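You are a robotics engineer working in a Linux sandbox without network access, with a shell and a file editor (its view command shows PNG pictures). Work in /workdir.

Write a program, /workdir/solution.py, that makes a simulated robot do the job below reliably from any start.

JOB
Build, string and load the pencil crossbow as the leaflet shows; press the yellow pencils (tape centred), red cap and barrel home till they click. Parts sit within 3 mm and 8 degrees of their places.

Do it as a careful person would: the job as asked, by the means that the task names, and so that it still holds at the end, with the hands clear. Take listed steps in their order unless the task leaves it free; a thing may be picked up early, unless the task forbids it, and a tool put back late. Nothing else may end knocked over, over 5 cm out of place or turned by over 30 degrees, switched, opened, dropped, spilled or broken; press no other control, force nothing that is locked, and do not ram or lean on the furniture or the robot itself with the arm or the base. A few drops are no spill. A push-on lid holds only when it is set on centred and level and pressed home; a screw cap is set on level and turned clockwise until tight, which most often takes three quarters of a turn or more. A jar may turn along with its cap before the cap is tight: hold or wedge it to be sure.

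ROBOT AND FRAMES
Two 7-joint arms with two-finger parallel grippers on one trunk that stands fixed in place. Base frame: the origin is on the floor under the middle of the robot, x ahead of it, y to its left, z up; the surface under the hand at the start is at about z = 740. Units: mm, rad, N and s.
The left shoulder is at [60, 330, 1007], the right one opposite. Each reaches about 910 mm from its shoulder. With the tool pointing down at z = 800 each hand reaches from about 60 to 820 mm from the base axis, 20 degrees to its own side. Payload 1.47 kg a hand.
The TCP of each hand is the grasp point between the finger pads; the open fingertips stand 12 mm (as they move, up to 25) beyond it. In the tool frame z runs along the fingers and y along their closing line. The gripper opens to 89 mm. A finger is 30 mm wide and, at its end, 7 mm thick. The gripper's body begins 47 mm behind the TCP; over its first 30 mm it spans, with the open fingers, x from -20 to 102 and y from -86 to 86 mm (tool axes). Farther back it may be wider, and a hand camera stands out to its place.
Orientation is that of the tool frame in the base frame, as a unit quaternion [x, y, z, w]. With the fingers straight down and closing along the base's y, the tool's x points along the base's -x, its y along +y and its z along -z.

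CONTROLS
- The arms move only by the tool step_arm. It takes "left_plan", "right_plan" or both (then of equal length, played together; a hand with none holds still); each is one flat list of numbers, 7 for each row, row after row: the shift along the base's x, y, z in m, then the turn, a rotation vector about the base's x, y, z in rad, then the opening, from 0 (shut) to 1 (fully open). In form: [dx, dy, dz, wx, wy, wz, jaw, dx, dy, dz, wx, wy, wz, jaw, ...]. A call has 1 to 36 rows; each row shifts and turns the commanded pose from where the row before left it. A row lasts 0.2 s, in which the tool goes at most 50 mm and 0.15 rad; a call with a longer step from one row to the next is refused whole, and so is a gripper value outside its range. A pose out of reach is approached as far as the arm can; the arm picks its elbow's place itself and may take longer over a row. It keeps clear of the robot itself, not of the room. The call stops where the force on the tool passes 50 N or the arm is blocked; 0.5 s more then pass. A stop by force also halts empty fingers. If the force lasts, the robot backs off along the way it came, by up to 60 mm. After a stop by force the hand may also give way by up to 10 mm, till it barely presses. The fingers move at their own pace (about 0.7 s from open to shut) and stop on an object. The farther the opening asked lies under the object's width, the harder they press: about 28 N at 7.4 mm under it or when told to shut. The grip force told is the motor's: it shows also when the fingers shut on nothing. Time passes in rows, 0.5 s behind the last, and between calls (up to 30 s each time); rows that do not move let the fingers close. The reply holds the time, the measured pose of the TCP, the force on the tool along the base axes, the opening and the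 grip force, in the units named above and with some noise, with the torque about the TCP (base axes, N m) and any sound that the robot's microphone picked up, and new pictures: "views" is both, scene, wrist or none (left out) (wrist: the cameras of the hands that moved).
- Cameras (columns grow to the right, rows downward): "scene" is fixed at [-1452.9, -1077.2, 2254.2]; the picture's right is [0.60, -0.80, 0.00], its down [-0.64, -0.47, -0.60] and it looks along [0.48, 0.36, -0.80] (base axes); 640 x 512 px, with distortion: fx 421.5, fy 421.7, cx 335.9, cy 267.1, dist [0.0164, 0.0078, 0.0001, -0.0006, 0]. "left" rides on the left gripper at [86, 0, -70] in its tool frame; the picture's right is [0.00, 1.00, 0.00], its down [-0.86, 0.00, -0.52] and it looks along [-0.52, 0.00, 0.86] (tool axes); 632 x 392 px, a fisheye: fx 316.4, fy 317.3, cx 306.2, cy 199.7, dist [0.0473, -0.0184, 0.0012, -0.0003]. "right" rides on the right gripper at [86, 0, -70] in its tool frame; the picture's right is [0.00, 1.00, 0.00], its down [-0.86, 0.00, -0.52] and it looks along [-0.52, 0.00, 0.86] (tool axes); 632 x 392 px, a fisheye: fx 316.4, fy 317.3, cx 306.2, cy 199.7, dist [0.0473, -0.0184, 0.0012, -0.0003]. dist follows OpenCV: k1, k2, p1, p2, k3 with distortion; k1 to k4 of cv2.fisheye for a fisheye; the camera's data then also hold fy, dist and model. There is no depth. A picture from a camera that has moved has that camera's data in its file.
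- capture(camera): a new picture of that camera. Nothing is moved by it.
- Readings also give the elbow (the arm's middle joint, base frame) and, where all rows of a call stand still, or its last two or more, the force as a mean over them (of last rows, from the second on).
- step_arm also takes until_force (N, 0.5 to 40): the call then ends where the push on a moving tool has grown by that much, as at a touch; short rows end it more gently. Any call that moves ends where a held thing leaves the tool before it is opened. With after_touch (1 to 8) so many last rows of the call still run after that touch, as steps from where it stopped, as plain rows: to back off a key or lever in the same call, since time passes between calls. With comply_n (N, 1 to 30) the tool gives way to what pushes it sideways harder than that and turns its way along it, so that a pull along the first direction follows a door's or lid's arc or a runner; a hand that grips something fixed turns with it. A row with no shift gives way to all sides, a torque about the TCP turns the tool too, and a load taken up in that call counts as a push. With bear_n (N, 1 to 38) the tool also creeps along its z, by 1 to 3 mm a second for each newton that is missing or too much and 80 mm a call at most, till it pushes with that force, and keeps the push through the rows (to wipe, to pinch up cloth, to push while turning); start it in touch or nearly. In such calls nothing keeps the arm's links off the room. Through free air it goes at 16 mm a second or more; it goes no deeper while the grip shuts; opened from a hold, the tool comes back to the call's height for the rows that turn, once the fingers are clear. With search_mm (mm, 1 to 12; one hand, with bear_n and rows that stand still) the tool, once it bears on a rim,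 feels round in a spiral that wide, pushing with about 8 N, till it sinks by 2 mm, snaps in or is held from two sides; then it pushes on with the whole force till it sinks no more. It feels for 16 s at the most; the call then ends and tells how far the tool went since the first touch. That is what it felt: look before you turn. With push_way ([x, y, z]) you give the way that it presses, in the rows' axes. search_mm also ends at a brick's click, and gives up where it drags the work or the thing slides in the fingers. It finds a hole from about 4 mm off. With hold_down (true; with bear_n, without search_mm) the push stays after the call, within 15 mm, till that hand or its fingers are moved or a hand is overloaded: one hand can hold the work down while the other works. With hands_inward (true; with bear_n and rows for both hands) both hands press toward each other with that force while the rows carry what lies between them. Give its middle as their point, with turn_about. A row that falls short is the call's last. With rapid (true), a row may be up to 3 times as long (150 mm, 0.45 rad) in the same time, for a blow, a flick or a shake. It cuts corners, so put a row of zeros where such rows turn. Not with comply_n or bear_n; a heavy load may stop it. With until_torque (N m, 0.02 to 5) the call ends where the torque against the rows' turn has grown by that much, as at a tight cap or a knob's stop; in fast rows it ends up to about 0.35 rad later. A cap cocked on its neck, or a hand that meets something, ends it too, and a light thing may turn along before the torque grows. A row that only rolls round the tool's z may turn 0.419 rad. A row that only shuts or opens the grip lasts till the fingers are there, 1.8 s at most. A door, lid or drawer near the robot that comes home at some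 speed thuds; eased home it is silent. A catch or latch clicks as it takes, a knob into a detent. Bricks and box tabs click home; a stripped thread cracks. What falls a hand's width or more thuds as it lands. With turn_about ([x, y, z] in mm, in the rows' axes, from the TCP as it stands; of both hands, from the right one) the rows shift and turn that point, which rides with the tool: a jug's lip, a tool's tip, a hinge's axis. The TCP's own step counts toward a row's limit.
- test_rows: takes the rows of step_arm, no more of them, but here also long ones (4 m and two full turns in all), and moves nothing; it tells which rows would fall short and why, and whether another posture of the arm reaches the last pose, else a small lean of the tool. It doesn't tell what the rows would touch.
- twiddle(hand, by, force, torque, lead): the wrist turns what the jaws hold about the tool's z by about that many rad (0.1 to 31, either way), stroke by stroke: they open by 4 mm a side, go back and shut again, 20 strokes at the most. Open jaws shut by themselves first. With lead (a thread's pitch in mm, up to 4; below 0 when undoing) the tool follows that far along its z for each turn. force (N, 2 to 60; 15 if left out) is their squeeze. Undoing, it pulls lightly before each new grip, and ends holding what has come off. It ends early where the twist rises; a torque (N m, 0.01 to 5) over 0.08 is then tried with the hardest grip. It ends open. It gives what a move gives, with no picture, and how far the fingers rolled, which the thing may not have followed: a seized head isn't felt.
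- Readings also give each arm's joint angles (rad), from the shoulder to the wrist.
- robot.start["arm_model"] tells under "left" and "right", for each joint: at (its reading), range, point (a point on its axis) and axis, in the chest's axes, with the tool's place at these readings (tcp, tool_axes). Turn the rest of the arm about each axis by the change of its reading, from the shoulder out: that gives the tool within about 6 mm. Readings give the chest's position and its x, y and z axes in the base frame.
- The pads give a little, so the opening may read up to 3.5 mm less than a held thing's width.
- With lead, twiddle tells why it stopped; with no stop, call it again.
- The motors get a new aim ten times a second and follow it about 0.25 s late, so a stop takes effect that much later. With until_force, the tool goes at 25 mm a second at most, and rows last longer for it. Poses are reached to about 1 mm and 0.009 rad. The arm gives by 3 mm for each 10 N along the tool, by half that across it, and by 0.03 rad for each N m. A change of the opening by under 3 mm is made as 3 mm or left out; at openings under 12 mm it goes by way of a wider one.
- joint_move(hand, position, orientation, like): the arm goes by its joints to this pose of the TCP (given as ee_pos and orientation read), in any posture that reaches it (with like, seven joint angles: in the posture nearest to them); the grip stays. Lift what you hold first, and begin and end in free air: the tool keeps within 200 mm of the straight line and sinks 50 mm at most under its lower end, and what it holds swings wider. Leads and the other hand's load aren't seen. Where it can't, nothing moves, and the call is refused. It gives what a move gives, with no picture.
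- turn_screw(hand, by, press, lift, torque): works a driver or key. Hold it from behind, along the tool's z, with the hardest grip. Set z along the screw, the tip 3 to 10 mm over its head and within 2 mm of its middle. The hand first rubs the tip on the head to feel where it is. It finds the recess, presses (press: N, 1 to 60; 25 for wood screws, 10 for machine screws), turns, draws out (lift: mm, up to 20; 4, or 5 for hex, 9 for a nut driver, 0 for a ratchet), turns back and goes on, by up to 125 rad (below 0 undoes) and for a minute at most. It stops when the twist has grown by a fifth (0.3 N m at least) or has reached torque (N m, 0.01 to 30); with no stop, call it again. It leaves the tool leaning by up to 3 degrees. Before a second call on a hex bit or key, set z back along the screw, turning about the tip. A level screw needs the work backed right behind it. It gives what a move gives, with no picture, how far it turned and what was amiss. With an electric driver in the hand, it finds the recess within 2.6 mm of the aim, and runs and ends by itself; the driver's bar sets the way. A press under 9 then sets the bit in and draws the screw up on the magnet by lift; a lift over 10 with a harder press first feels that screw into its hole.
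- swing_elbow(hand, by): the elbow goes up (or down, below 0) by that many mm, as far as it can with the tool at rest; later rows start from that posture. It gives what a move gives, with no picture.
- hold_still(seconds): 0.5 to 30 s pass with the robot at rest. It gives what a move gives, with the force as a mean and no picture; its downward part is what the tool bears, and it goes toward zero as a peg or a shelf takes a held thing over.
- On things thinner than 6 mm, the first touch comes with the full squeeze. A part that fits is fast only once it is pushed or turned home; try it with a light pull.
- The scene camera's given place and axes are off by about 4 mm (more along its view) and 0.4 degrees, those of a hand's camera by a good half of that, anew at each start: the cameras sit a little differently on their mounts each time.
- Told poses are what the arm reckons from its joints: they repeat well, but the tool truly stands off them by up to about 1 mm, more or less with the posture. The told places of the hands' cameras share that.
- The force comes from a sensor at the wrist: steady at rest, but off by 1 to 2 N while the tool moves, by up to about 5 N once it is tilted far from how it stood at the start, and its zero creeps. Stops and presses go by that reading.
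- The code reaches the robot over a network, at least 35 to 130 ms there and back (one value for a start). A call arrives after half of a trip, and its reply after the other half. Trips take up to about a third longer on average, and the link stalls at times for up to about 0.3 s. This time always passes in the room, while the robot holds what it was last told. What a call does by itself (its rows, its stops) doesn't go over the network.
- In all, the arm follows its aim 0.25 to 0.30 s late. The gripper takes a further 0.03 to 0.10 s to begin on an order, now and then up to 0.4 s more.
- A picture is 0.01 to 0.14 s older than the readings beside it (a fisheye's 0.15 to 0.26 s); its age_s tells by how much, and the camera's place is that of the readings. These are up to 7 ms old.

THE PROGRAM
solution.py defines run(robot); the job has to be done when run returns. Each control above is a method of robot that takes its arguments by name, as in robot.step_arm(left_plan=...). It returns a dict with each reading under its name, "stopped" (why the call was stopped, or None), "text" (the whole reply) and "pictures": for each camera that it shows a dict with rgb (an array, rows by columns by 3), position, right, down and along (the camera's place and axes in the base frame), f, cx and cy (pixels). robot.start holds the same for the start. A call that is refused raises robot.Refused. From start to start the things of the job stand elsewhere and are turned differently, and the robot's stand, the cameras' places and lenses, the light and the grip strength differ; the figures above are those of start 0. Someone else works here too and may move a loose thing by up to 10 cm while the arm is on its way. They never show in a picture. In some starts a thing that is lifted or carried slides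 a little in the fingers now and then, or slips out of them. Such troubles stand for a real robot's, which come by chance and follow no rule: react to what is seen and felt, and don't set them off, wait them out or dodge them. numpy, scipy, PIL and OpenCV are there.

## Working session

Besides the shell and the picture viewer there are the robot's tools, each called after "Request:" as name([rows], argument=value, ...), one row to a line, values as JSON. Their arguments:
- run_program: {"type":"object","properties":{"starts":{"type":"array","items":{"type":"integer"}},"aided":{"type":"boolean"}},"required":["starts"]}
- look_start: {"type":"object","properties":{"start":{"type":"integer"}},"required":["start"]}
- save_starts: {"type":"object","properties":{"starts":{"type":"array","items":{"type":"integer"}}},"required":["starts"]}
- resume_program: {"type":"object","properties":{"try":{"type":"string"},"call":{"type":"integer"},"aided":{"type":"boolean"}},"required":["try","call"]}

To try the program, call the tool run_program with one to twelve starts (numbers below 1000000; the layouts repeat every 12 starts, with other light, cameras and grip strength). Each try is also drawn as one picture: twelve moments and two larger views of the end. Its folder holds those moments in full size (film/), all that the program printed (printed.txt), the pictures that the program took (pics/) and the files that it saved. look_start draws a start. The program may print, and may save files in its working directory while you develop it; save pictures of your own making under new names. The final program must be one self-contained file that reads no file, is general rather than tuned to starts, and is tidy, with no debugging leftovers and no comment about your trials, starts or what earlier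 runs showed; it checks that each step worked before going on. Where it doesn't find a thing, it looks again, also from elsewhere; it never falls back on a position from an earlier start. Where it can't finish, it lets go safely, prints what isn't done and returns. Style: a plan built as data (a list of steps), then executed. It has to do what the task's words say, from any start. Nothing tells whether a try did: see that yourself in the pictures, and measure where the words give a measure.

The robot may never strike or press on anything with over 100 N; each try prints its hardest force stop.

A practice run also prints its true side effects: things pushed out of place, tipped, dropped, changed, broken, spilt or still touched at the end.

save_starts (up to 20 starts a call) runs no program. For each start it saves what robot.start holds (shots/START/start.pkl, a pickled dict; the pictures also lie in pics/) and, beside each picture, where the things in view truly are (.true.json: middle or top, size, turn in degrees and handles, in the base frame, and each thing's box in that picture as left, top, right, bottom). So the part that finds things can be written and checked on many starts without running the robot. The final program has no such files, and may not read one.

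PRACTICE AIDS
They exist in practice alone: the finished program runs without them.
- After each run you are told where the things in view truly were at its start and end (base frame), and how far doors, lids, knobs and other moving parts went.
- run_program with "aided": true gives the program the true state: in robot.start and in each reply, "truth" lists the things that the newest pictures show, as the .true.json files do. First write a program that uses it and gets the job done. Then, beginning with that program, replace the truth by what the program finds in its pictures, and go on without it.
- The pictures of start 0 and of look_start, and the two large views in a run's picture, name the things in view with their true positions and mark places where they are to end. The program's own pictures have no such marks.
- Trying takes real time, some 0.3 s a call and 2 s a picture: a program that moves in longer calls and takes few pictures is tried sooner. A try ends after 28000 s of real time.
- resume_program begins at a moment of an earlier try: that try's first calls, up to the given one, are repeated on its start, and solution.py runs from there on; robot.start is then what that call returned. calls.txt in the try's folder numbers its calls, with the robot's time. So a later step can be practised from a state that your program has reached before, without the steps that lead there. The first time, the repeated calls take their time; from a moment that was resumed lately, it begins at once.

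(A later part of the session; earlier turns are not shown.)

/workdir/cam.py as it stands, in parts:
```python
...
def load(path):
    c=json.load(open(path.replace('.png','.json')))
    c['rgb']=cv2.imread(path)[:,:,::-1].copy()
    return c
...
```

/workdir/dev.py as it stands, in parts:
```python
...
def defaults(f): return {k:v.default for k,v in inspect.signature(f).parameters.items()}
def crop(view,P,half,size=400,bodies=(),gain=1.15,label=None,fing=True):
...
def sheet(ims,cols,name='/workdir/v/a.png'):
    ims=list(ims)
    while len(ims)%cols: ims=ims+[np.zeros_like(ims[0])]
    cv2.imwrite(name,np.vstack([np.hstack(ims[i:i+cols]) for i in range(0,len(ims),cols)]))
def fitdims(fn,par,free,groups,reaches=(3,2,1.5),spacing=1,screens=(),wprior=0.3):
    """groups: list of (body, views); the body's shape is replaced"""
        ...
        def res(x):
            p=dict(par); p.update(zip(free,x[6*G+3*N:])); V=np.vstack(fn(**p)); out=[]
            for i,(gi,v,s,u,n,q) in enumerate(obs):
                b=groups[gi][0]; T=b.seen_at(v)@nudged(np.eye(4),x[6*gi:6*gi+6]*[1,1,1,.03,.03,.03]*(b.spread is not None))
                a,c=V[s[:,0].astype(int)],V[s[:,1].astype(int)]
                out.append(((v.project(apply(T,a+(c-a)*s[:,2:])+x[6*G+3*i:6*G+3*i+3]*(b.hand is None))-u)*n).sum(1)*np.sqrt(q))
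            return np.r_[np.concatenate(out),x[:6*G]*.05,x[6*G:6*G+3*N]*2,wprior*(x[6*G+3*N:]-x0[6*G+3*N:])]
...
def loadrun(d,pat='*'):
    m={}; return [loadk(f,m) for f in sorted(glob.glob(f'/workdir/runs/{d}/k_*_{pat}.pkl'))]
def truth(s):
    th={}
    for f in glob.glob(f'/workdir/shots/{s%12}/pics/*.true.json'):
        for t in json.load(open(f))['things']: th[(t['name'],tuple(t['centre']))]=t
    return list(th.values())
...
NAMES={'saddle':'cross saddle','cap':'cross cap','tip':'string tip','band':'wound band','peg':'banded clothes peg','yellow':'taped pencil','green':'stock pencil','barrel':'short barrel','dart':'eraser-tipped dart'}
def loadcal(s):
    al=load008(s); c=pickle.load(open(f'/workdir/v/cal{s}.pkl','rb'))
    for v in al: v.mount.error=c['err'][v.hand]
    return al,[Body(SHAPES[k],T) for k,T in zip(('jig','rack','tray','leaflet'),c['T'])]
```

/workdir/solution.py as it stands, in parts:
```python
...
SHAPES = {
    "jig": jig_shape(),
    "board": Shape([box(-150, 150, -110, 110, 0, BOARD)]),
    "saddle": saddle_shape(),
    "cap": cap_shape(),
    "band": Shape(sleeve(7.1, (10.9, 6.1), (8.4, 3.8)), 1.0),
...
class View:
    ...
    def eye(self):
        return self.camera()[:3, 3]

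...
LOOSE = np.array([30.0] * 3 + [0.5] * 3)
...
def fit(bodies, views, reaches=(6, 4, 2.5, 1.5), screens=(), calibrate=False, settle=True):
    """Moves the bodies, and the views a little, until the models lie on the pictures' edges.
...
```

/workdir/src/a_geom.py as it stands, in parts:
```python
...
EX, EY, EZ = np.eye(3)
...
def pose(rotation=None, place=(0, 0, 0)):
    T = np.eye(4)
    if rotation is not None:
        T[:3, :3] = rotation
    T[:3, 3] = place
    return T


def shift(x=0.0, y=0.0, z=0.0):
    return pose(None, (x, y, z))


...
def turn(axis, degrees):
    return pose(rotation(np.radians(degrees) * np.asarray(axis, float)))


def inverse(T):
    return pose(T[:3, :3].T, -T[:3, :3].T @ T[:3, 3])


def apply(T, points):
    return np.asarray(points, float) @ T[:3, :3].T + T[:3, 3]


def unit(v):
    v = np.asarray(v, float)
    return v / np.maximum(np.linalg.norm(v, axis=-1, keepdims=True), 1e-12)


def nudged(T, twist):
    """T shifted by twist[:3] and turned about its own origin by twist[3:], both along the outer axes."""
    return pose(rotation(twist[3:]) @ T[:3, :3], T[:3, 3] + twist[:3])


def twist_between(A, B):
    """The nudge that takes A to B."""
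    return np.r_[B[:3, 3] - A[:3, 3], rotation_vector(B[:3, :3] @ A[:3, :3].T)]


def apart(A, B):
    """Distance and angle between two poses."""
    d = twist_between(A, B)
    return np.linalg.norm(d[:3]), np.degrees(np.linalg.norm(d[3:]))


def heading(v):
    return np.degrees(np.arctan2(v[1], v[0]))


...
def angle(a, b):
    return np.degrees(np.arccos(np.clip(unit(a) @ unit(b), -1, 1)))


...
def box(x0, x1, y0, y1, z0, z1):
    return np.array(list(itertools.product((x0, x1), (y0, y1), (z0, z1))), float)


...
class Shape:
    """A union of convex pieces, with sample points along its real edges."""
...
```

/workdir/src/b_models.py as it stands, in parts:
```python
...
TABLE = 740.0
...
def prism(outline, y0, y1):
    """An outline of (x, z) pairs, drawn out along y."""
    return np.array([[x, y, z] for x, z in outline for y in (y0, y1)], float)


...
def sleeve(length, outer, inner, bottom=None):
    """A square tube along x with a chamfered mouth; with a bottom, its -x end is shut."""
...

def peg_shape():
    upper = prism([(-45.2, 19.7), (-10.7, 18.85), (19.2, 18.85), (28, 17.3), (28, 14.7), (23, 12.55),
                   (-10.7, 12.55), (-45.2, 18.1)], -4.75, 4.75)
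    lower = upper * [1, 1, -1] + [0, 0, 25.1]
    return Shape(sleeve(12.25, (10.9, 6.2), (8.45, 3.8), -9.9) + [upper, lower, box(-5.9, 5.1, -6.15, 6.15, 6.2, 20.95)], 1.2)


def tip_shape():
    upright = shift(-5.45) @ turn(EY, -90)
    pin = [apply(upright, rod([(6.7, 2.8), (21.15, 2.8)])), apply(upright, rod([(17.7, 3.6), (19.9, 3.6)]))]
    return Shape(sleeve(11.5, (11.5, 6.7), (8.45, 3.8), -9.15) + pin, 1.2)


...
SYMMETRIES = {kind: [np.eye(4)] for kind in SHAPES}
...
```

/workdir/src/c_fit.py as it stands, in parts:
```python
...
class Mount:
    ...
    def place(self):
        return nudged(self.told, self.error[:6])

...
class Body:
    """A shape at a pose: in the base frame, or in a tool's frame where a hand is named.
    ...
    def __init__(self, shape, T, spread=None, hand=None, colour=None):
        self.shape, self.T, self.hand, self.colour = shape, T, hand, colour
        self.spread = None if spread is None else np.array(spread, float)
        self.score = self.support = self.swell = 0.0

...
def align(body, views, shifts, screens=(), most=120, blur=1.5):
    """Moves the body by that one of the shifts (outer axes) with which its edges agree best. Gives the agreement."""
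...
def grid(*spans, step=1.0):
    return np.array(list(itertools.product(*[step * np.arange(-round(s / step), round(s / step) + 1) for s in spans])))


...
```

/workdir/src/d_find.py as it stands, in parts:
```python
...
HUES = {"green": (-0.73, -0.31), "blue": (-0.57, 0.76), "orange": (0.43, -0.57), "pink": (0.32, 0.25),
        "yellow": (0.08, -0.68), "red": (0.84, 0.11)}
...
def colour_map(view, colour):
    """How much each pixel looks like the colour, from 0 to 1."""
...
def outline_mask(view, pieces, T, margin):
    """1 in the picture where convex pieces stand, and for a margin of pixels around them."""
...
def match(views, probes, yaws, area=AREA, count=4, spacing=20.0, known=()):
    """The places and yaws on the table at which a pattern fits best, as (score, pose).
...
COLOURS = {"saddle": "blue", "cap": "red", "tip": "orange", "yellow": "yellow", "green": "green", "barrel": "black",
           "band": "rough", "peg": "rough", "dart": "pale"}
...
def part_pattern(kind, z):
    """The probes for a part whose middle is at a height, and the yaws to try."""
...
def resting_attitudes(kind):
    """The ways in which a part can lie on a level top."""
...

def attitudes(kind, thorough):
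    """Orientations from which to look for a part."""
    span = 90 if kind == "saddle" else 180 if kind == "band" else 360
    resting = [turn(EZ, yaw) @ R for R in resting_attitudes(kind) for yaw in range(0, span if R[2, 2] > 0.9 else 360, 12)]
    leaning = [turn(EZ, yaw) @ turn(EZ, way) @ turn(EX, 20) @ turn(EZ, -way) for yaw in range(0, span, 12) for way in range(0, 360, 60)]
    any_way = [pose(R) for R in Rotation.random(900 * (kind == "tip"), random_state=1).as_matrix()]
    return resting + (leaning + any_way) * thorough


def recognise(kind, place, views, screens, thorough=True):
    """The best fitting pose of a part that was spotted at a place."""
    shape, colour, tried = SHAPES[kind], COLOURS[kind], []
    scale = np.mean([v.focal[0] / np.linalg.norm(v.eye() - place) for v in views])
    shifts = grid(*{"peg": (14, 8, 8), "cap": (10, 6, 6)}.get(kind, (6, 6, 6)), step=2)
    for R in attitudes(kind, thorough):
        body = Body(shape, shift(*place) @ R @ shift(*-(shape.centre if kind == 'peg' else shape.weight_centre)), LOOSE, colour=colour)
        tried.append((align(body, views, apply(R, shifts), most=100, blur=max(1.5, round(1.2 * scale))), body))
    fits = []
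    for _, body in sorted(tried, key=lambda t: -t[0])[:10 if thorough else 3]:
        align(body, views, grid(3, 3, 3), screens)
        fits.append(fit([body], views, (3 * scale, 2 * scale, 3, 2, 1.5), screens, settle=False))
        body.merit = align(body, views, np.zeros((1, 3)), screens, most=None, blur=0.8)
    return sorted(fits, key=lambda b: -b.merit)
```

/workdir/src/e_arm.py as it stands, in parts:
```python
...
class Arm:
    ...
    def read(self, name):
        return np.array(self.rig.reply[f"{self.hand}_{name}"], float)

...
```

```bash
cd /workdir && cat > t5.py <<'E'
from dev import *
rng=np.random.default_rng(0)
for s in map(int,sys.argv[1:]):
    al,F=loadcal(s); res=[]
    for k in ('saddle','cap','band','peg','tip'):
        V=[v for v in al if v.tag==k]
        for i in range(0,len(V),3):
            vs=V[i:i+3]; t0=time.time()
            P=np.array(vs[0].raw['P'] if 'P' in vs[0].raw else vs[0].raw['truth']['centre'],float)
            tt=min([t for t in truth(s) if t['name']==NAMES[k]],key=lambda t:np.linalg.norm(t['centre']-P))
            sv=[v for v in al if v.tag=='survey']
            if k in('band','peg'): Q=P+rng.normal(0,3,3)
            else:
                pr,yaws=part_pattern(k,17); Q=match(sv,pr,yaws,area=(P[0]-20,P[0]+20,P[1]-20,P[1]+20),count=1)[0][1][:3,3]+[0,0,17]
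            bs=recognise(k,Q,vs,F); b=bs[0]
            other=[c for c in bs if min(apart(b.T,c.T@S)[1] for S in SYMMETRIES[k])>10]
            fit([b],vs,(2,1.5),F)
            print(s,k,'err',apply(b.T,b.shape.centre)-tt['centre'],'tilt',round(angle(b.T[:3,2],EZ)),tt['tilt'],'yaw',round(heading(b.T[:3,0])),tt['yaw'],'merit',round(b.merit,2),round(b.score,2),'n',len(bs)-len(other),'next',[(round(float(c.merit),2),round(float(c.score),2)) for c in other[:1]],'low',round(apply(b.T,b.shape.corners)[:,2].min()-740,1),round(time.time()-t0,1),flush=True)
            res.append((k,b.T,[v.file for v in vs]))
    pickle.dump(res,open(f'v/parts{s}.pkl','wb'))
E
python -c "
from dev import *
print([v.raw.keys() for v in loadrun('008_start0','tip')][0])"
export OMP_NUM_THREADS=1; python t5.py 0 1 2 3 4 5 > v/o1 & python t5.py 6 7 8 9 10 11 > v/o2; wait; cat v/o1 v/o2
```

```text
dict_keys(['hand', 'told', 'merr', 'rgb', 'focal', 'middle', 'dist', 'reading', 'error', 'opening', 'P'])
0 saddle err [ 0.37 -0.41 -0.42] tilt 0 0 yaw 29 -61.0 merit 0.58 0.78 n 2 next [(0.35, 0.4)] low -0.2 1.2
0 cap err [ 0.21 -0.64  0.23] tilt 19 20 yaw 111 111.0 merit 0.55 0.74 n 2 next [(0.34, 0.35)] low 1.0 2.8
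0 band err [-0.05 -0.24  0.94] tilt 179 0 yaw 180 -90.0 merit 0.33 0.79 n 4 next [(0.27, 0.45)] low 9.7 1.2
0 band err [-0.24 -0.87  1.2 ] tilt 180 0 yaw 58 -32.0 merit 0.29 0.72 n 4 next [(0.26, 0.48)] low 1.1 1.2
0 peg err [ 0.23 -0.55  1.14] tilt 1 0 yaw 116 116.0 merit 0.22 0.58 n 2 next [(0.19, 0.5)] low 10.1 3.4
0 tip err [ 0.42 -0.52  1.48] tilt 90 90 yaw 151 16.0 merit 0.47 0.69 n 2 next [(0.46, 0.46)] low 0.9 5.1
0 tip err [  0.61  -0.31 -13.94] tilt 179 0 yaw -79 101.0 merit 0.7 0.85 n 2 next [(0.56, 0.54)] low -4.9 4.9
1 saddle err [ 1.21  0.01 -0.71] tilt 0 0 yaw 41 41.0 merit 0.54 0.73 n 2 next [(0.41, 0.53)] low 8.5 1.1
1 cap err [ 0.89 -0.38  0.76] tilt 0 0 yaw -178 -178.0 merit 0.56 0.78 n 2 next [(0.34, 0.33)] low 0.6 2.9
1 band err [0.86 0.27 0.95] tilt 179 0 yaw -107 162.0 merit 0.36 0.8 n 8 next [(0.21, 0.39)] low 0.6 1.2
1 band err [0.58 0.24 0.9 ] tilt 180 0 yaw -180 -90.0 merit 0.34 0.72 n 7 next [(0.27, 0.51)] low 9.8 1.2
1 peg err [ 0.29 -0.37  0.98] tilt 2 0 yaw 34 34.0 merit 0.25 0.53 n 1 next [(0.2, 0.43)] low 9.5 3.5
1 tip err [ -0.6    1.15 -13.55] tilt 176 4 yaw -20 -109.0 merit 0.72 0.84 n 2 next [(0.7, 0.79)] low -3.3 4.9
1 tip err [  0.42  -0.65 -14.05] tilt 179 0 yaw -8 82.0 merit 0.64 0.81 n 3 next [(0.61, 0.73)] low -5.1 4.9
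2 saddle err [0.27 1.7  0.63] tilt 0 0 yaw 78 -12.0 merit 0.61 0.79 n 2 next [(0.38, 0.38)] low 0.9 1.2
2 cap err [-0.01  0.84  1.67] tilt 0 0 yaw -28 -28.0 merit 0.53 0.77 n 2 next [(0.38, 0.34)] low 1.4 2.9
2 band err [-0.48  0.14  1.69] tilt 179 0 yaw -87 -178.0 merit 0.35 0.76 n 6 next [(0.26, 0.48)] low 1.4 1.2
2 band err [0.06 1.17 1.83] tilt 179 0 yaw -179 -90.0 merit 0.32 0.75 n 3 next [(0.29, 0.6)] low 10.5 1.2
2 peg err [-1.81  0.69  2.26] tilt 114 116 yaw -26 -27.0 merit 0.23 0.48 n 1 next [(0.14, 0.33)] low 8.8 3.6
2 tip err [-0.38  1.51  1.63] tilt 124 124 yaw 31 111.0 merit 0.64 0.69 n 3 next [(0.55, 0.5)] low 0.9 5.1
2 tip err [0.86 1.99 1.14] tilt 135 135 yaw 37 127.0 merit 0.51 0.65 n 2 next [(0.41, 0.47)] low 1.1 5.2
3 saddle err [0.72 0.33 0.48] tilt 1 0 yaw 5 95.0 merit 0.55 0.69 n 2 next [(0.31, 0.3)] low 0.6 1.1
3 cap err [0.47 0.45 0.09] tilt 1 0 yaw -91 -91.0 merit 0.51 0.76 n 2 next [(0.36, 0.38)] low 8.7 3.1
3 band err [0.7  0.52 1.3 ] tilt 179 0 yaw -133 137.0 merit 0.35 0.76 n 7 next [(0.23, 0.55)] low 1.1 1.3
3 band err [ 0.25 -0.76  1.3 ] tilt 179 0 yaw 178 -92.0 merit 0.32 0.73 n 6 next [(0.27, 0.46)] low 10.1 1.3
3 peg err [-0.09 -0.27 -1.13] tilt 3 0 yaw -48 -49.0 merit 0.24 0.58 n 1 next [(0.15, 0.39)] low 7.2 4.0
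3 tip err [  1.34  -1.92 -16.44] tilt 179 0 yaw 146 56.0 merit 0.52 0.69 n 2 next [(0.51, 0.57)] low -7.3 5.0
3 tip err [0.14 0.53 0.35] tilt 135 135 yaw -71 18.0 merit 0.64 0.79 n 3 next [(0.62, 0.6)] low 9.4 4.8
4 saddle err [ 0.64 -0.58 -0.42] tilt 27 27 yaw 53 -127.0 merit 0.53 0.72 n 2 next [(0.38, 0.37)] low -0.0 1.1
4 cap err [ 0.39 -1.43 -0.02] tilt 0 0 yaw 124 124.0 merit 0.47 0.75 n 2 next [(0.32, 0.32)] low -0.2 2.9
4 band err [0.3  0.12 0.52] tilt 179 0 yaw 1 -89.0 merit 0.32 0.73 n 2 next [(0.3, 0.54)] low 9.2 1.3
4 band err [-0.52 -0.47  1.25] tilt 179 0 yaw 167 77.0 merit 0.3 0.68 n 4 next [(0.27, 0.54)] low 1.0 1.4
4 peg err [-1.75 -0.59  1.12] tilt 2 0 yaw 1 1.0 merit 0.23 0.58 n 1 next [(0.17, 0.4)] low 9.7 3.8
4 tip err [14.17  5.6  -0.05] tilt 91 90 yaw 24 -65.0 merit 0.45 0.65 n 3 next [(0.45, 0.54)] low -0.5 5.5
4 tip err [-0.16 -0.3   0.54] tilt 90 90 yaw 92 -111.0 merit 0.61 0.83 n 3 next [(0.53, 0.68)] low -0.1 5.3
5 saddle err [-0.55 -1.45  0.05] tilt 0 0 yaw 25 25.0 merit 0.58 0.81 n 4 next [(0.34, 0.38)] low 0.2 1.3
5 cap err [ 0.07 -0.48  0.65] tilt 0 0 yaw 40 40.0 merit 0.55 0.81 n 2 next [(0.33, 0.36)] low 9.5 3.0
5 band err [-0.71 -0.47  1.99] tilt 179 0 yaw 79 -11.0 merit 0.34 0.76 n 6 next [(0.29, 0.54)] low 10.7 1.1
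5 band err [ 0.56 -1.26  1.13] tilt 178 0 yaw -5 -94.0 merit 0.33 0.73 n 8 next [(0.21, 0.5)] low 9.7 1.3
5 peg err [ 0.56 -0.83 -0.49] tilt 112 116 yaw 178 -180.0 merit 0.27 0.55 n 1 next [(0.16, 0.3)] low -1.3 3.8
5 tip err [-0.28 -0.86  1.03] tilt 90 90 yaw -173 -23.0 merit 0.57 0.74 n 3 next [(0.51, 0.59)] low 0.5 5.3
5 tip err [ 0.45 -0.34  1.45] tilt 90 90 yaw -9 -10.0 merit 0.55 0.78 n 4 next [(0.34, 0.41)] low 1.5 4.9
6 saddle err [ 0.89 -0.29 -0.21] tilt 24 24 yaw -2 -92.0 merit 0.6 0.75 n 3 next [(0.35, 0.36)] low 0.1 1.3
6 cap err [ 0.52 -1.45  0.41] tilt 1 0 yaw -110 -110.0 merit 0.54 0.65 n 1 next [(0.38, 0.38)] low 0.1 3.1
6 band err [0.86 0.09 0.58] tilt 180 0 yaw 177 -93.0 merit 0.34 0.79 n 6 next [(0.24, 0.4)] low 9.4 1.2
6 band err [ 0.22 -0.44  0.98] tilt 180 0 yaw -169 101.0 merit 0.34 0.79 n 4 next [(0.28, 0.62)] low 0.8 1.3
6 peg err [ 0.66 -0.24  0.76] tilt 2 0 yaw 68 68.0 merit 0.24 0.61 n 2 next [(0.16, 0.41)] low 9.3 3.8
6 tip err [  4.32   2.89 -13.2 ] tilt 162 18 yaw -138 132.0 merit 0.71 0.87 n 3 next [(0.68, 0.71)] low 0.3 4.9
6 tip err [  1.56   0.03 -15.21] tilt 179 0 yaw -51 129.0 merit 0.56 0.63 n 1 next [(0.55, 0.53)] low -6.2 4.8
7 saddle err [ 1.04 -0.31 -0.26] tilt 0 0 yaw 27 -63.0 merit 0.52 0.78 n 2 next [(0.48, 0.66)] low 8.9 1.1
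7 cap err [ 0.48 -0.15  0.61] tilt 0 0 yaw -153 -153.0 merit 0.59 0.78 n 2 next [(0.36, 0.35)] low 0.3 3.0
7 band err [ 3.61  1.04 -0.55] tilt 21 180 yaw -3 -93.0 merit 0.37 0.55 n 3 next [(0.33, 0.61)] low -3.8 1.2
7 band err [ 0.72  0.78 -0.36] tilt 178 0 yaw -1 -92.0 merit 0.32 0.77 n 3 next [(0.3, 0.61)] low 8.2 1.3
7 peg err [ 0.86 -0.51 -1.56] tilt 2 0 yaw -32 -32.0 merit 0.26 0.57 n 2 next [(0.22, 0.46)] low -1.8 3.5
7 tip err [-0.33 -1.   -1.25] tilt 136 135 yaw -127 -37.0 merit 0.56 0.69 n 2 next [(0.51, 0.52)] low -1.4 5.0
7 tip err [0.51 0.34 1.27] tilt 90 90 yaw -175 5.0 merit 0.48 0.7 n 2 next [(0.43, 0.63)] low 0.9 4.9
8 saddle err [1.35 0.12 0.19] tilt 27 27 yaw 74 -106.0 merit 0.53 0.69 n 2 next [(0.33, 0.33)] low -0.0 1.1
8 cap err [ 0.48 -0.2   0.77] tilt 0 0 yaw 164 164.0 merit 0.54 0.7 n 4 next [(0.39, 0.37)] low 9.6 2.9
8 band err [ 0.67 -0.69  0.75] tilt 180 0 yaw 179 -92.0 merit 0.32 0.67 n 5 next [(0.27, 0.51)] low 9.6 1.2
8 band err [0.48 0.32 1.24] tilt 179 0 yaw 8 -82.0 merit 0.31 0.73 n 6 next [(0.22, 0.57)] low 1.1 1.3
8 peg err [ 0.99 -0.41  0.3 ] tilt 2 0 yaw 158 158.0 merit 0.25 0.59 n 2 next [(0.15, 0.36)] low 8.8 3.7
8 tip err [ 0.6  -0.66  0.36] tilt 48 47 yaw -60 -149.0 merit 0.53 0.74 n 1 next [(0.48, 0.63)] low 9.4 5.0
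8 tip err [  0.18  -1.27 -15.1 ] tilt 175 6 yaw -32 147.0 merit 0.61 0.74 n 1 next [(0.55, 0.65)] low -4.2 5.0
9 saddle err [ 0.51 -0.47 -0.1 ] tilt 4 0 yaw 80 79.0 merit 0.44 0.51 n 1 next [(0.36, 0.45)] low -0.8 1.2
9 cap err [ 0.82 -0.24  1.15] tilt 14 14 yaw -56 -56.0 merit 0.56 0.78 n 3 next [(0.37, 0.3)] low 1.2 3.0
9 band err [-0.14 -0.11  1.16] tilt 177 0 yaw -36 -127.0 merit 0.31 0.64 n 4 next [(0.26, 0.41)] low 0.7 1.2
9 band err [0.44 0.46 1.2 ] tilt 179 0 yaw -180 -90.0 merit 0.32 0.75 n 3 next [(0.3, 0.59)] low 10.0 1.3
9 peg err [ 1.78  2.64 -3.09] tilt 15 0 yaw -123 -125.0 merit 0.2 0.39 n 1 next [(0.17, 0.35)] low -8.2 4.0
9 tip err [1.08 0.76 0.41] tilt 90 90 yaw 31 15.0 merit 0.42 0.64 n 1 next [(0.35, 0.39)] low -0.2 5.1
9 tip err [  0.32   0.43 -13.2 ] tilt 179 0 yaw -29 61.0 merit 0.65 0.82 n 3 next [(0.59, 0.71)] low -4.3 4.7
10 saddle err [ 0.75 -0.09 -1.16] tilt 0 0 yaw 23 113.0 merit 0.53 0.75 n 2 next [(0.41, 0.56)] low 8.0 1.1
10 cap err [1.24 0.01 0.07] tilt 23 24 yaw -157 -157.0 merit 0.54 0.77 n 2 next [(0.3, 0.31)] low -0.0 2.9
10 band err [ 0.97 -0.22  0.31] tilt 179 0 yaw 177 87.0 merit 0.32 0.71 n 7 next [(0.24, 0.48)] low 0.1 1.2
10 band err [-0.19  0.12  0.65] tilt 180 0 yaw 2 -88.0 merit 0.34 0.79 n 6 next [(0.25, 0.46)] low 9.5 1.3
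10 peg err [ 0.48 -0.65  0.77] tilt 2 0 yaw 80 80.0 merit 0.24 0.6 n 2 next [(0.16, 0.36)] low 0.3 3.7
10 tip err [  0.68  -0.13 -14.3 ] tilt 179 0 yaw -24 -113.0 merit 0.7 0.87 n 3 next [(0.68, 0.78)] low -5.3 5.1
10 tip err [  0.86  -0.32 -14.44] tilt 179 0 yaw -9 171.0 merit 0.66 0.86 n 4 next [(0.62, 0.63)] low -5.5 5.1
11 saddle err [ 0.29  0.48 -0.81] tilt 0 0 yaw 20 -160.0 merit 0.61 0.8 n 3 next [(0.37, 0.42)] low -0.6 1.3
11 cap err [0.99 0.   0.13] tilt 0 0 yaw -166 -166.0 merit 0.61 0.78 n 2 next [(0.44, 0.35)] low -0.0 3.0
11 band err [0.22 0.28 1.4 ] tilt 179 0 yaw 13 103.0 merit 0.32 0.62 n 4 next [(0.28, 0.49)] low 1.1 1.3
11 band err [ 0.23 -0.02  0.72] tilt 178 0 yaw 0 -90.0 merit 0.34 0.78 n 7 next [(0.28, 0.55)] low 9.4 1.2
11 peg err [ 0.44  0.37 -0.7 ] tilt 2 0 yaw 176 174.0 merit 0.23 0.51 n 2 next [(0.15, 0.31)] low 8.4 3.7
11 tip err [  0.59  -0.02 -13.25] tilt 180 0 yaw 110 20.0 merit 0.69 0.84 n 1 next [(0.6, 0.78)] low -4.2 5.1
11 tip err [  1.81   0.15 -14.03] tilt 175 4 yaw 131 132.0 merit 0.68 0.78 n 1 next [(0.68, 0.73)] low -2.8 4.9
```

```bash
cd /workdir && cat > t6.py <<'E'
from dev import *
ims=[]
for s in (0,2,5,9):
    al,F=loadcal(s)
    k,T,fs=[r for r in pickle.load(open(f'v/parts{s}.pkl','rb')) if r[0]=='peg'][0]
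    vs=[v for v in al if v.file in fs]; b=Body(SHAPES['peg'],T)
    ims+=[crop(v,apply(T,b.shape.centre),45,400,[b]*o,fing=False) for v in (vs[0],vs[2]) for o in (0,1)]
sheet(ims,4)
E
python t6.py
```

```text
(no output)
```

View /workdir/v/a.png

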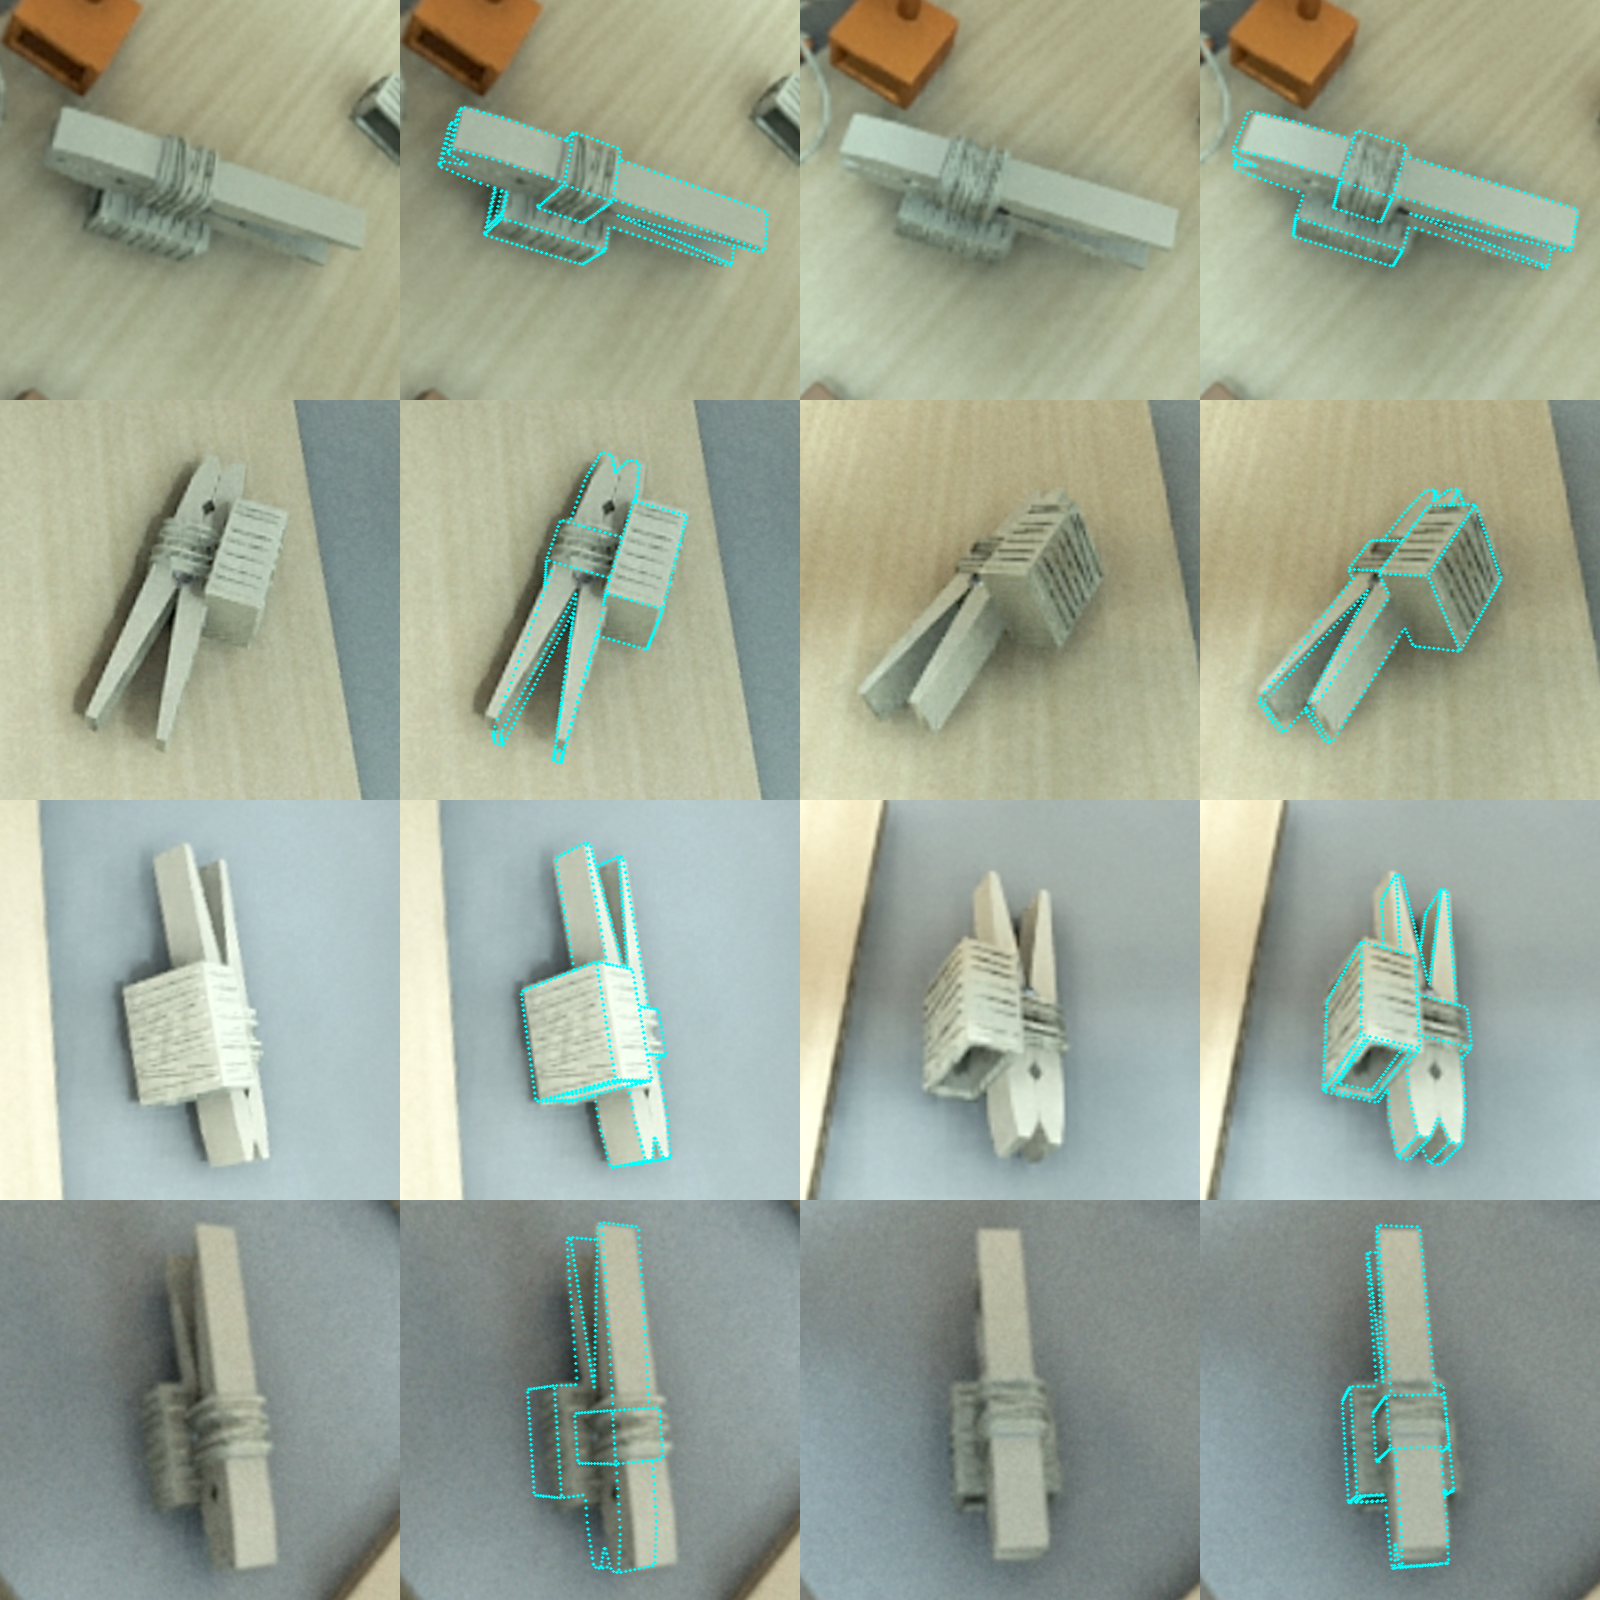

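```bash
cd /workdir && cat > t6.py <<'E'
from dev import *
def pegf(tx=-45.2,tt=19.7,tb=18.1,mx=-10.7,mt=18.85,nx=19.2,nt=18.85,ex=28,et=17.3,eb=14.7,cx=23,mid=12.55,half=4.75,lx=-45.2,lt=5.4,lb=7.0,b0=-5.9,b1=5.1,bh=6.15,bt=20.95,L=12.25,W=10.9,Hh=6.2):
    upper = prism([(tx, tt), (mx, mt), (nx, nt), (ex, et), (ex, eb), (cx, mid),(mx, mid), (tx, tb)], -half, half)
    lower = prism([(lx, lt), (mx, 2*mid-mt), (nx, 2*mid-nt), (ex, 2*mid-et), (ex, 2*mid-eb), (cx, mid),(mx, mid), (lx, lb)], -half, half)
    return sleeve(L, (W, Hh), (8.45, 3.8), -9.9) + [upper, lower, box(b0, b1, -bh, bh, Hh, bt)]
groups=[]
for s in (0,1,2,4,5,6,7,8,10):
    al,F=loadcal(s)
    k,T,fs=[r for r in pickle.load(open(f'v/parts{s}.pkl','rb')) if r[0]=='peg'][0]
    vs=[v for v in al if v.file in fs]
    if T[2,2]>.9:
        T=shift(*T[:3,3])@turn(EZ,heading(T[:3,0])); b=Body(SHAPES['peg'],T,(3,3,3,1e-4,1e-4,.1))
    else: b=Body(SHAPES['peg'],T,LOOSE)
    fit([b],vs,(4,3,2,1.5)); print(s,round(b.score,2),b.T[2,3]-746.2,angle(b.T[:3,2],EZ)); groups.append((b,vs))
    c=fit([Body(SHAPES['peg'],b.T,LOOSE)],vs,(2,1.5)); print('    free',round(c.score,2),np.degrees(twist_between(np.eye(4),inverse(b.T)@c.T)[3:]))
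p=defaults(pegf)
p=fitdims(pegf,p,[k for k in p],groups,(3,2,1.5),1.2)
for b,vs in groups:
    c=fit([Body(b.shape,b.T,LOOSE)],vs,(2,1.5)); print(round(c.score,2),round(angle(c.T[:3,2],EZ),1),c.T[2,:2]*57.3,c.T[2,3]-746.2)
E
python t6.py
```

```text
0 0.57 10.27307225290349 9.156896492374978e-05
    free 0.58 [ 0.33  1.35 -0.64]
1 0.48 10.418642411415703 0.00016808502648222136
    free 0.5 [-0.06  1.   -0.03]
2 0.5 16.93790893022583 115.89707554769444
    free 0.51 [-0.54  0.09  0.24]
4 0.52 10.063733157699062 7.282644161573611e-05
    free 0.53 [-0.39  0.33  0.01]
5 0.56 6.169092941857457 112.4130234240616
    free 0.56 [ 0.06  0.03 -0.01]
6 0.54 9.871478776702816 9.569123059687336e-05
    free 0.53 [-0.09  0.22 -0.14]
7 0.55 -1.0084722950981586 0.0002452813082568274
    free 0.59 [-0.04  1.34  0.27]
8 0.53 8.812846479173345 0.00015882484744906202
    free 0.54 [-0.18  0.4  -0.14]
10 0.56 0.46705921679324547 7.881121588966568e-05
    free 0.57 [ 0.26  0.32 -0.13]
pegf med 0.157 {'tx': -44.33, 'tt': 20.82, 'tb': 18.6, 'mx': -7.49, 'mt': 18.85, 'nx': 19.94, 'nt': 18.36, 'ex': 27.69, 'et': 16.86, 'eb': 14.31, 'cx': 21.59, 'mid': 12.25, 'half': 4.63, 'lx': -44.13, 'lt': 3.78, 'lb': 6.12, 'b0': -5.39, 'b1': 4.76, 'bh': 5.72, 'bt': 20.36, 'L': 12.88, 'W': 10.81, 'Hh': 6.03}
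0.68 1.7 [-1.74 -0.01] 9.866369317283556
0.63 1.0 [-1.03 -0.16] 10.312236289970997
0.77 115.6 [ -0.94 -51.67] 16.59178495430399
0.09 1.5 [-0.65  1.29] 12.392227253149258
0.76 115.5 [ -1.2 -51.7] 7.019590654748868
0.73 1.1 [-1.08 -0.19] 9.914385114518268
0.64 0.7 [-0.71  0.  ] -0.3703002381141687
0.68 1.3 [-1.32  0.09] 9.688604536693788
0.1 0.7 [-0.49  0.52] 35.3227838697984
```

```bash
cd /workdir && python - <<'E'
s=open('src/b_models.py').read()
a=s.index('def peg_shape'); b=s.index('def tip_shape')
s=s[:a]+'''def peg_shape():
    upper = prism([(-44.2, 20.75), (-7.5, 18.8), (20, 18.4), (27.7, 16.9), (27.7, 14.3), (21.6, 12.25),
                   (-7.5, 12.25), (-44.2, 18.5)], -4.65, 4.65)
    lower = upper * [1, 1, -1] + [0, 0, 24.5]
    return Shape(sleeve(12.8, (10.85, 6.1), (8.45, 3.8), -9.9) + [upper, lower, box(-5.4, 4.8, -5.75, 5.75, 6.1, 20.4)], 1.2)


'''+s[b:]
open('src/b_models.py','w').write(s)
s=open('src/d_find.py').read()
a=s.index('def attitudes(')
s=s[:a]+'''def attitudes(kind, thorough):
    """Orientations from which to look for a part."""
    span = {"saddle": 90, "band": 180}.get(kind, 360)
    resting = [turn(EZ, yaw) @ R for R in resting_attitudes(kind) for yaw in range(0, span if R[2, 2] > 0.9 else 360, 12)]
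    leaning = [turn(EZ, yaw + way) @ turn(EX, 20) @ turn(EZ, -way) for yaw in range(0, span, 12) for way in range(0, 360, 60)]
    any_way = [pose(R) for R in Rotation.random(900 * (kind == "tip"), random_state=1).as_matrix()]
    return resting + (leaning + any_way) * thorough


def sinking(body, others):
    """How deep a body lies in the table or in other bodies; below 0, how far it is from touching any."""
    points = apply(body.T, np.vstack([body.shape.corners, body.shape.points]))
    depths = [TABLE - points[:, 2].min()]
    for other in others:
        depths.append(other.shape.depth(apply(inverse(other.T), points)).max())
        depths.append(body.shape.depth(apply(inverse(body.T) @ other.T, other.shape.points)).max())
    return max(depths)


def judge(body, place, views, screens):
    """Rates a fitted pose by its edges, by the colour that it covers and by whether the part could lie so."""
    body.agreement = align(body, views, np.zeros((1, 3)), screens, most=None, blur=0.8)
    depth, overlaps = sinking(body, screens), [0.0]
    for view in views if body.colour in HUES else []:
        mask = outline_mask(view, body.shape.pieces, body.T, 0)
        near = outline_mask(view, [place + box(*[-0.9 * body.shape.radius, 0.9 * body.shape.radius] * 3)], np.eye(4), 0)
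        like = colour_map(view, body.colour)
        overlaps.append((like * mask).sum() / (np.maximum(like * near, mask).sum() + 1))
    body.merit = body.score + body.agreement + sum(overlaps) / len(views) - 0.08 * max(depth - 2, 0) - 0.02 * max(-depth - 2, 0)
    return body


def levelled(body, kind):
    """The nearest pose in which a part would rest on a level top, if there is one within 25 degrees."""
    ups = [S[:3, :3] @ R[2, :3] for R in resting_attitudes(kind) for S in SYMMETRIES[kind]]
    up = body.T[:3, :3] @ min(ups, key=lambda up: angle(up, body.T[2, :3]))
    if angle(up, EZ) > 25:
        return None
    return nudged(body.T, np.r_[0, 0, 0, unit(np.cross(up, EZ)) * np.radians(angle(up, EZ))])


def recognise(kind, place, views, screens, thorough=True):
    """The best fitting pose of a part that was spotted at a place."""
    shape, colour, seeds, fits = SHAPES[kind], COLOURS[kind], [], []
    scale = np.mean([v.focal[0] / np.linalg.norm(v.eye() - place) for v in views])
    shifts = grid(*{"peg": (14, 8, 8), "cap": (10, 6, 6)}.get(kind, (6, 6, 6)), step=2)
    anchor = shape.centre if kind == "peg" else shape.weight_centre

    def refine(T, spread=LOOSE):
        body = Body(shape, T, spread, colour=colour)
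        align(body, views, grid(3, 3, 3), screens)
        fits.append(judge(fit([body], views, (2.5 * scale, 3, 2, 1.5), screens, settle=False), place, views, screens))

    for R in attitudes(kind, thorough):
        body = Body(shape, shift(*place) @ R @ shift(*-anchor), colour=colour)
        moves = apply(R, shifts)
        moves[:, 2] = np.maximum(moves[:, 2], TABLE - 2 - apply(body.T, shape.corners)[:, 2].min())
        seeds.append((align(body, views, moves, most=100, blur=max(1.5, round(1.2 * scale))), body.T))
    for _, T in sorted(seeds, key=lambda seed: -seed[0])[:12 if thorough else 4]:
        refine(T)
    if kind == "tip":
        best = max(fits, key=lambda b: b.merit).T
        for yaw, flip in itertools.product((0, 90, 180, 270), (0, 180)):
            refine(best @ turn(EZ, yaw) @ turn(EX, flip))
    for body in sorted(fits, key=lambda b: -b.merit)[:3]:
        T = levelled(body, kind)
        if T is not None and abs(T[2, 2]) > 0.999:
            refine(T, (30, 30, 30, 1e-4, 1e-4, 0.5))
            fits[-1].merit += 0.06 * (colour == "rough")
    return sorted(fits, key=lambda b: -b.merit)
'''
open('src/d_find.py','w').write(s)
s=open('src/c_fit.py').read()
s=s.replace("self.score = self.support = self.swell = 0.0","self.score = self.support = self.swell = self.agreement = self.merit = 0.0")
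open('src/c_fit.py','w').write(s)
s=open('t5.py').read()
s=s.replace("fit([b],vs,(2,1.5),F)","fit([b],vs,(2,1.5),F); tilt=angle(b.T[:3,2],EZ); tilt=min(tilt,180-tilt) if k=='band' else tilt").replace("round(angle(b.T[:3,2],EZ))","round(tilt)").replace("'merit',round(b.merit,2),","'merit',round(b.merit,2),round(b.agreement,2),")
s=s.replace("            print(s,k,'err'","            if k in('tip','peg') or np.linalg.norm(apply(b.T,b.shape.centre)-tt['centre'])>2 or abs(tilt-tt['tilt'])>1.5 or b.score<.65: print(s,k,'err'")
open('t5.py','w').write(s)
E
export OMP_NUM_THREADS=1; python t5.py 0 1 2 3 4 5 > v/o1 & python t5.py 6 7 8 9 10 11 > v/o2; wait; cat v/o1 v/o2
```

```text
0 peg err [-0.32 -0.37  1.82] tilt 0 0 yaw 116 116.0 merit 0.9 0.24 0.66 n 4 next [(0.48, 0.32)] low 11.4 3.5
0 tip err [ 0.42 -0.48  1.48] tilt 90 90 yaw 169 16.0 merit 1.71 0.47 0.67 n 3 next [(1.64, 0.51)] low 0.9 5.3
0 tip err [  0.71  -0.25 -14.15] tilt 179 0 yaw 11 101.0 merit 2.06 0.72 0.88 n 1 next [(2.05, 0.78)] low -5.2 5.2
1 peg err [0.78 0.08 0.51] tilt 1 0 yaw 34 34.0 merit 0.9 0.27 0.63 n 3 next [(0.54, 0.47)] low 9.6 3.4
1 tip err [ -0.6    1.15 -13.55] tilt 176 4 yaw -20 -109.0 merit 1.83 0.72 0.83 n 2 next [(1.8, 0.75)] low -3.3 4.9
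1 tip err [  0.41  -0.65 -14.06] tilt 179 0 yaw -8 82.0 merit 1.76 0.64 0.81 n 3 next [(1.75, 0.66)] low -5.1 4.9
2 band err [0.06 1.15 1.89] tilt 0 0 yaw 1 -90.0 merit 1.07 0.32 0.75 n 6 next [(0.79, 0.53)] low 10.8 1.2
2 peg err [-0.53  0.19  1.86] tilt 116 116 yaw -28 -27.0 merit 0.98 0.3 0.76 n 2 next [(0.5, 0.35)] low 8.8 3.3
2 tip err [-0.42  1.49  1.64] tilt 124 124 yaw 31 111.0 merit 2.12 0.64 0.7 n 4 next [(1.94, 0.54)] low 0.9 4.7
2 tip err [0.86 2.   1.12] tilt 135 135 yaw 37 127.0 merit 1.9 0.51 0.65 n 3 next [(1.6, 0.52)] low 1.1 4.8
3 peg err [-0.14 -0.44 -1.15] tilt 0 0 yaw -49 -49.0 merit 0.87 0.25 0.64 n 4 next [(0.53, 0.38)] low 8.4 3.3
3 tip err [ 1.17 -1.82 -1.54] tilt 1 0 yaw 146 56.0 merit 1.76 0.42 0.6 n 5 next [(1.62, 0.45)] low 7.4 4.6
3 tip err [0.13 0.53 0.35] tilt 135 135 yaw -71 18.0 merit 2.13 0.64 0.79 n 4 next [(1.9, 0.61)] low 9.4 4.5
4 peg err [-0.9  -0.52  0.78] tilt 1 0 yaw 1 1.0 merit 0.88 0.25 0.66 n 2 next [(0.55, 0.36)] low 9.9 3.1
4 tip err [ 0.65 -0.34  1.52] tilt 90 90 yaw 136 -65.0 merit 1.75 0.46 0.56 n 3 next [(1.69, 0.5)] low 1.0 4.8
4 tip err [-0.15 -0.3   0.53] tilt 90 90 yaw 92 -111.0 merit 2.27 0.61 0.83 n 4 next [(1.99, 0.71)] low -0.1 4.6
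5 band err [-0.64 -0.43  1.93] tilt 0 0 yaw 79 -11.0 merit 1.14 0.34 0.74 n 8 next [(0.87, 0.62)] low 10.8 0.9
5 peg err [-0.21 -0.66  0.34] tilt 116 116 yaw 179 -180.0 merit 1.08 0.33 0.76 n 1 next [(0.49, 0.34)] low -0.7 2.9
5 tip err [-0.29 -0.86  1.04] tilt 90 90 yaw -173 -23.0 merit 2.05 0.57 0.74 n 4 next [(1.85, 0.61)] low 0.5 4.5
5 tip err [ 0.45 -0.34  1.44] tilt 90 90 yaw -9 -10.0 merit 2.05 0.55 0.78 n 4 next [(1.72, 0.65)] low 1.5 4.4
6 cap err [ 0.51 -1.41  0.37] tilt 0 0 yaw -110 -110.0 merit 2.06 0.54 0.65 n 3 next [(1.44, 0.36)] low 0.3 3.0
6 peg err [ 0.52 -0.27  0.7 ] tilt 0 0 yaw 69 68.0 merit 1.0 0.26 0.7 n 5 next [(0.52, 0.38)] low 10.3 3.5
6 tip err [  4.32   2.91 -13.2 ] tilt 162 18 yaw -138 132.0 merit 2.12 0.7 0.87 n 4 next [(2.11, 0.81)] low 0.3 4.9
6 tip err [ 0.72 -0.43 -0.11] tilt 1 0 yaw -141 129.0 merit 1.85 0.52 0.73 n 4 next [(1.75, 0.71)] low 8.8 5.0
7 band err [ 0.93  0.43 -0.72] tilt 0 180 yaw -3 -93.0 merit 1.01 0.33 0.73 n 7 next [(0.74, 0.57)] low -0.8 1.2
7 peg err [ 0.85 -0.56 -1.34] tilt 0 0 yaw -33 -32.0 merit 0.85 0.27 0.65 n 5 next [(0.5, 0.35)] low -0.8 3.4
7 tip err [-0.45 -0.94 -0.91] tilt 136 135 yaw -127 -37.0 merit 2.01 0.55 0.69 n 3 next [(1.84, 0.58)] low -1.0 4.9
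7 tip err [0.51 0.33 1.26] tilt 90 90 yaw -175 5.0 merit 1.82 0.48 0.7 n 3 next [(1.73, 0.64)] low 0.9 4.8
8 peg err [ 0.67 -0.35  0.46] tilt 1 0 yaw 158 158.0 merit 0.93 0.27 0.68 n 5 next [(0.48, 0.33)] low 9.5 3.3
8 tip err [ 0.65 -0.67  0.29] tilt 48 47 yaw -59 -149.0 merit 1.85 0.57 0.75 n 2 next [(1.69, 0.63)] low 9.4 4.8
8 tip err [  0.26  -1.33 -15.19] tilt 175 6 yaw 57 147.0 merit 1.73 0.61 0.77 n 1 next [(1.7, 0.65)] low -3.9 4.9
9 band err [-0.12 -0.14  1.09] tilt 0 0 yaw -36 -127.0 merit 0.92 0.31 0.61 n 5 next [(0.7, 0.44)] low 1.0 1.2
9 peg err [0.82 0.63 1.77] tilt 0 0 yaw -124 -125.0 merit 0.64 0.21 0.41 n 5 next [(0.45, 0.3)] low 2.3 3.7
9 tip err [1.07 0.77 0.41] tilt 90 90 yaw 33 15.0 merit 1.63 0.42 0.64 n 2 next [(1.41, 0.47)] low -0.2 4.8
9 tip err [  0.19   0.5  -13.17] tilt 179 0 yaw -29 61.0 merit 2.05 0.63 0.8 n 3 next [(2.05, 0.74)] low -4.2 4.7
10 peg err [ 0.27 -0.6   0.81] tilt 0 0 yaw 81 80.0 merit 0.9 0.27 0.7 n 4 next [(0.57, 0.37)] low 1.4 3.2
10 tip err [ 0.62 -0.08  0.02] tilt 0 0 yaw -24 -113.0 merit 2.18 0.6 0.81 n 4 next [(2.03, 0.67)] low 9.1 4.7
10 tip err [ 0.63 -0.27  0.14] tilt 1 0 yaw -100 171.0 merit 1.94 0.55 0.76 n 6 next [(1.88, 0.71)] low 8.9 4.5
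11 band err [0.11 0.3  1.42] tilt 0 0 yaw 13 103.0 merit 0.94 0.31 0.63 n 5 next [(0.78, 0.55)] low 1.3 1.1
11 peg err [0.02 0.32 0.01] tilt 0 0 yaw 175 174.0 merit 0.8 0.25 0.56 n 5 next [(0.45, 0.33)] low 9.6 3.0
11 tip err [  0.57  -0.02 -13.25] tilt 180 0 yaw 20 20.0 merit 2.25 0.74 0.9 n 1 next [(2.18, 0.78)] low -4.2 4.4
11 tip err [  1.85   0.13 -14.07] tilt 175 4 yaw 42 132.0 merit 2.19 0.73 0.86 n 1 next [(2.13, 0.73)] low -3.4 4.5
```

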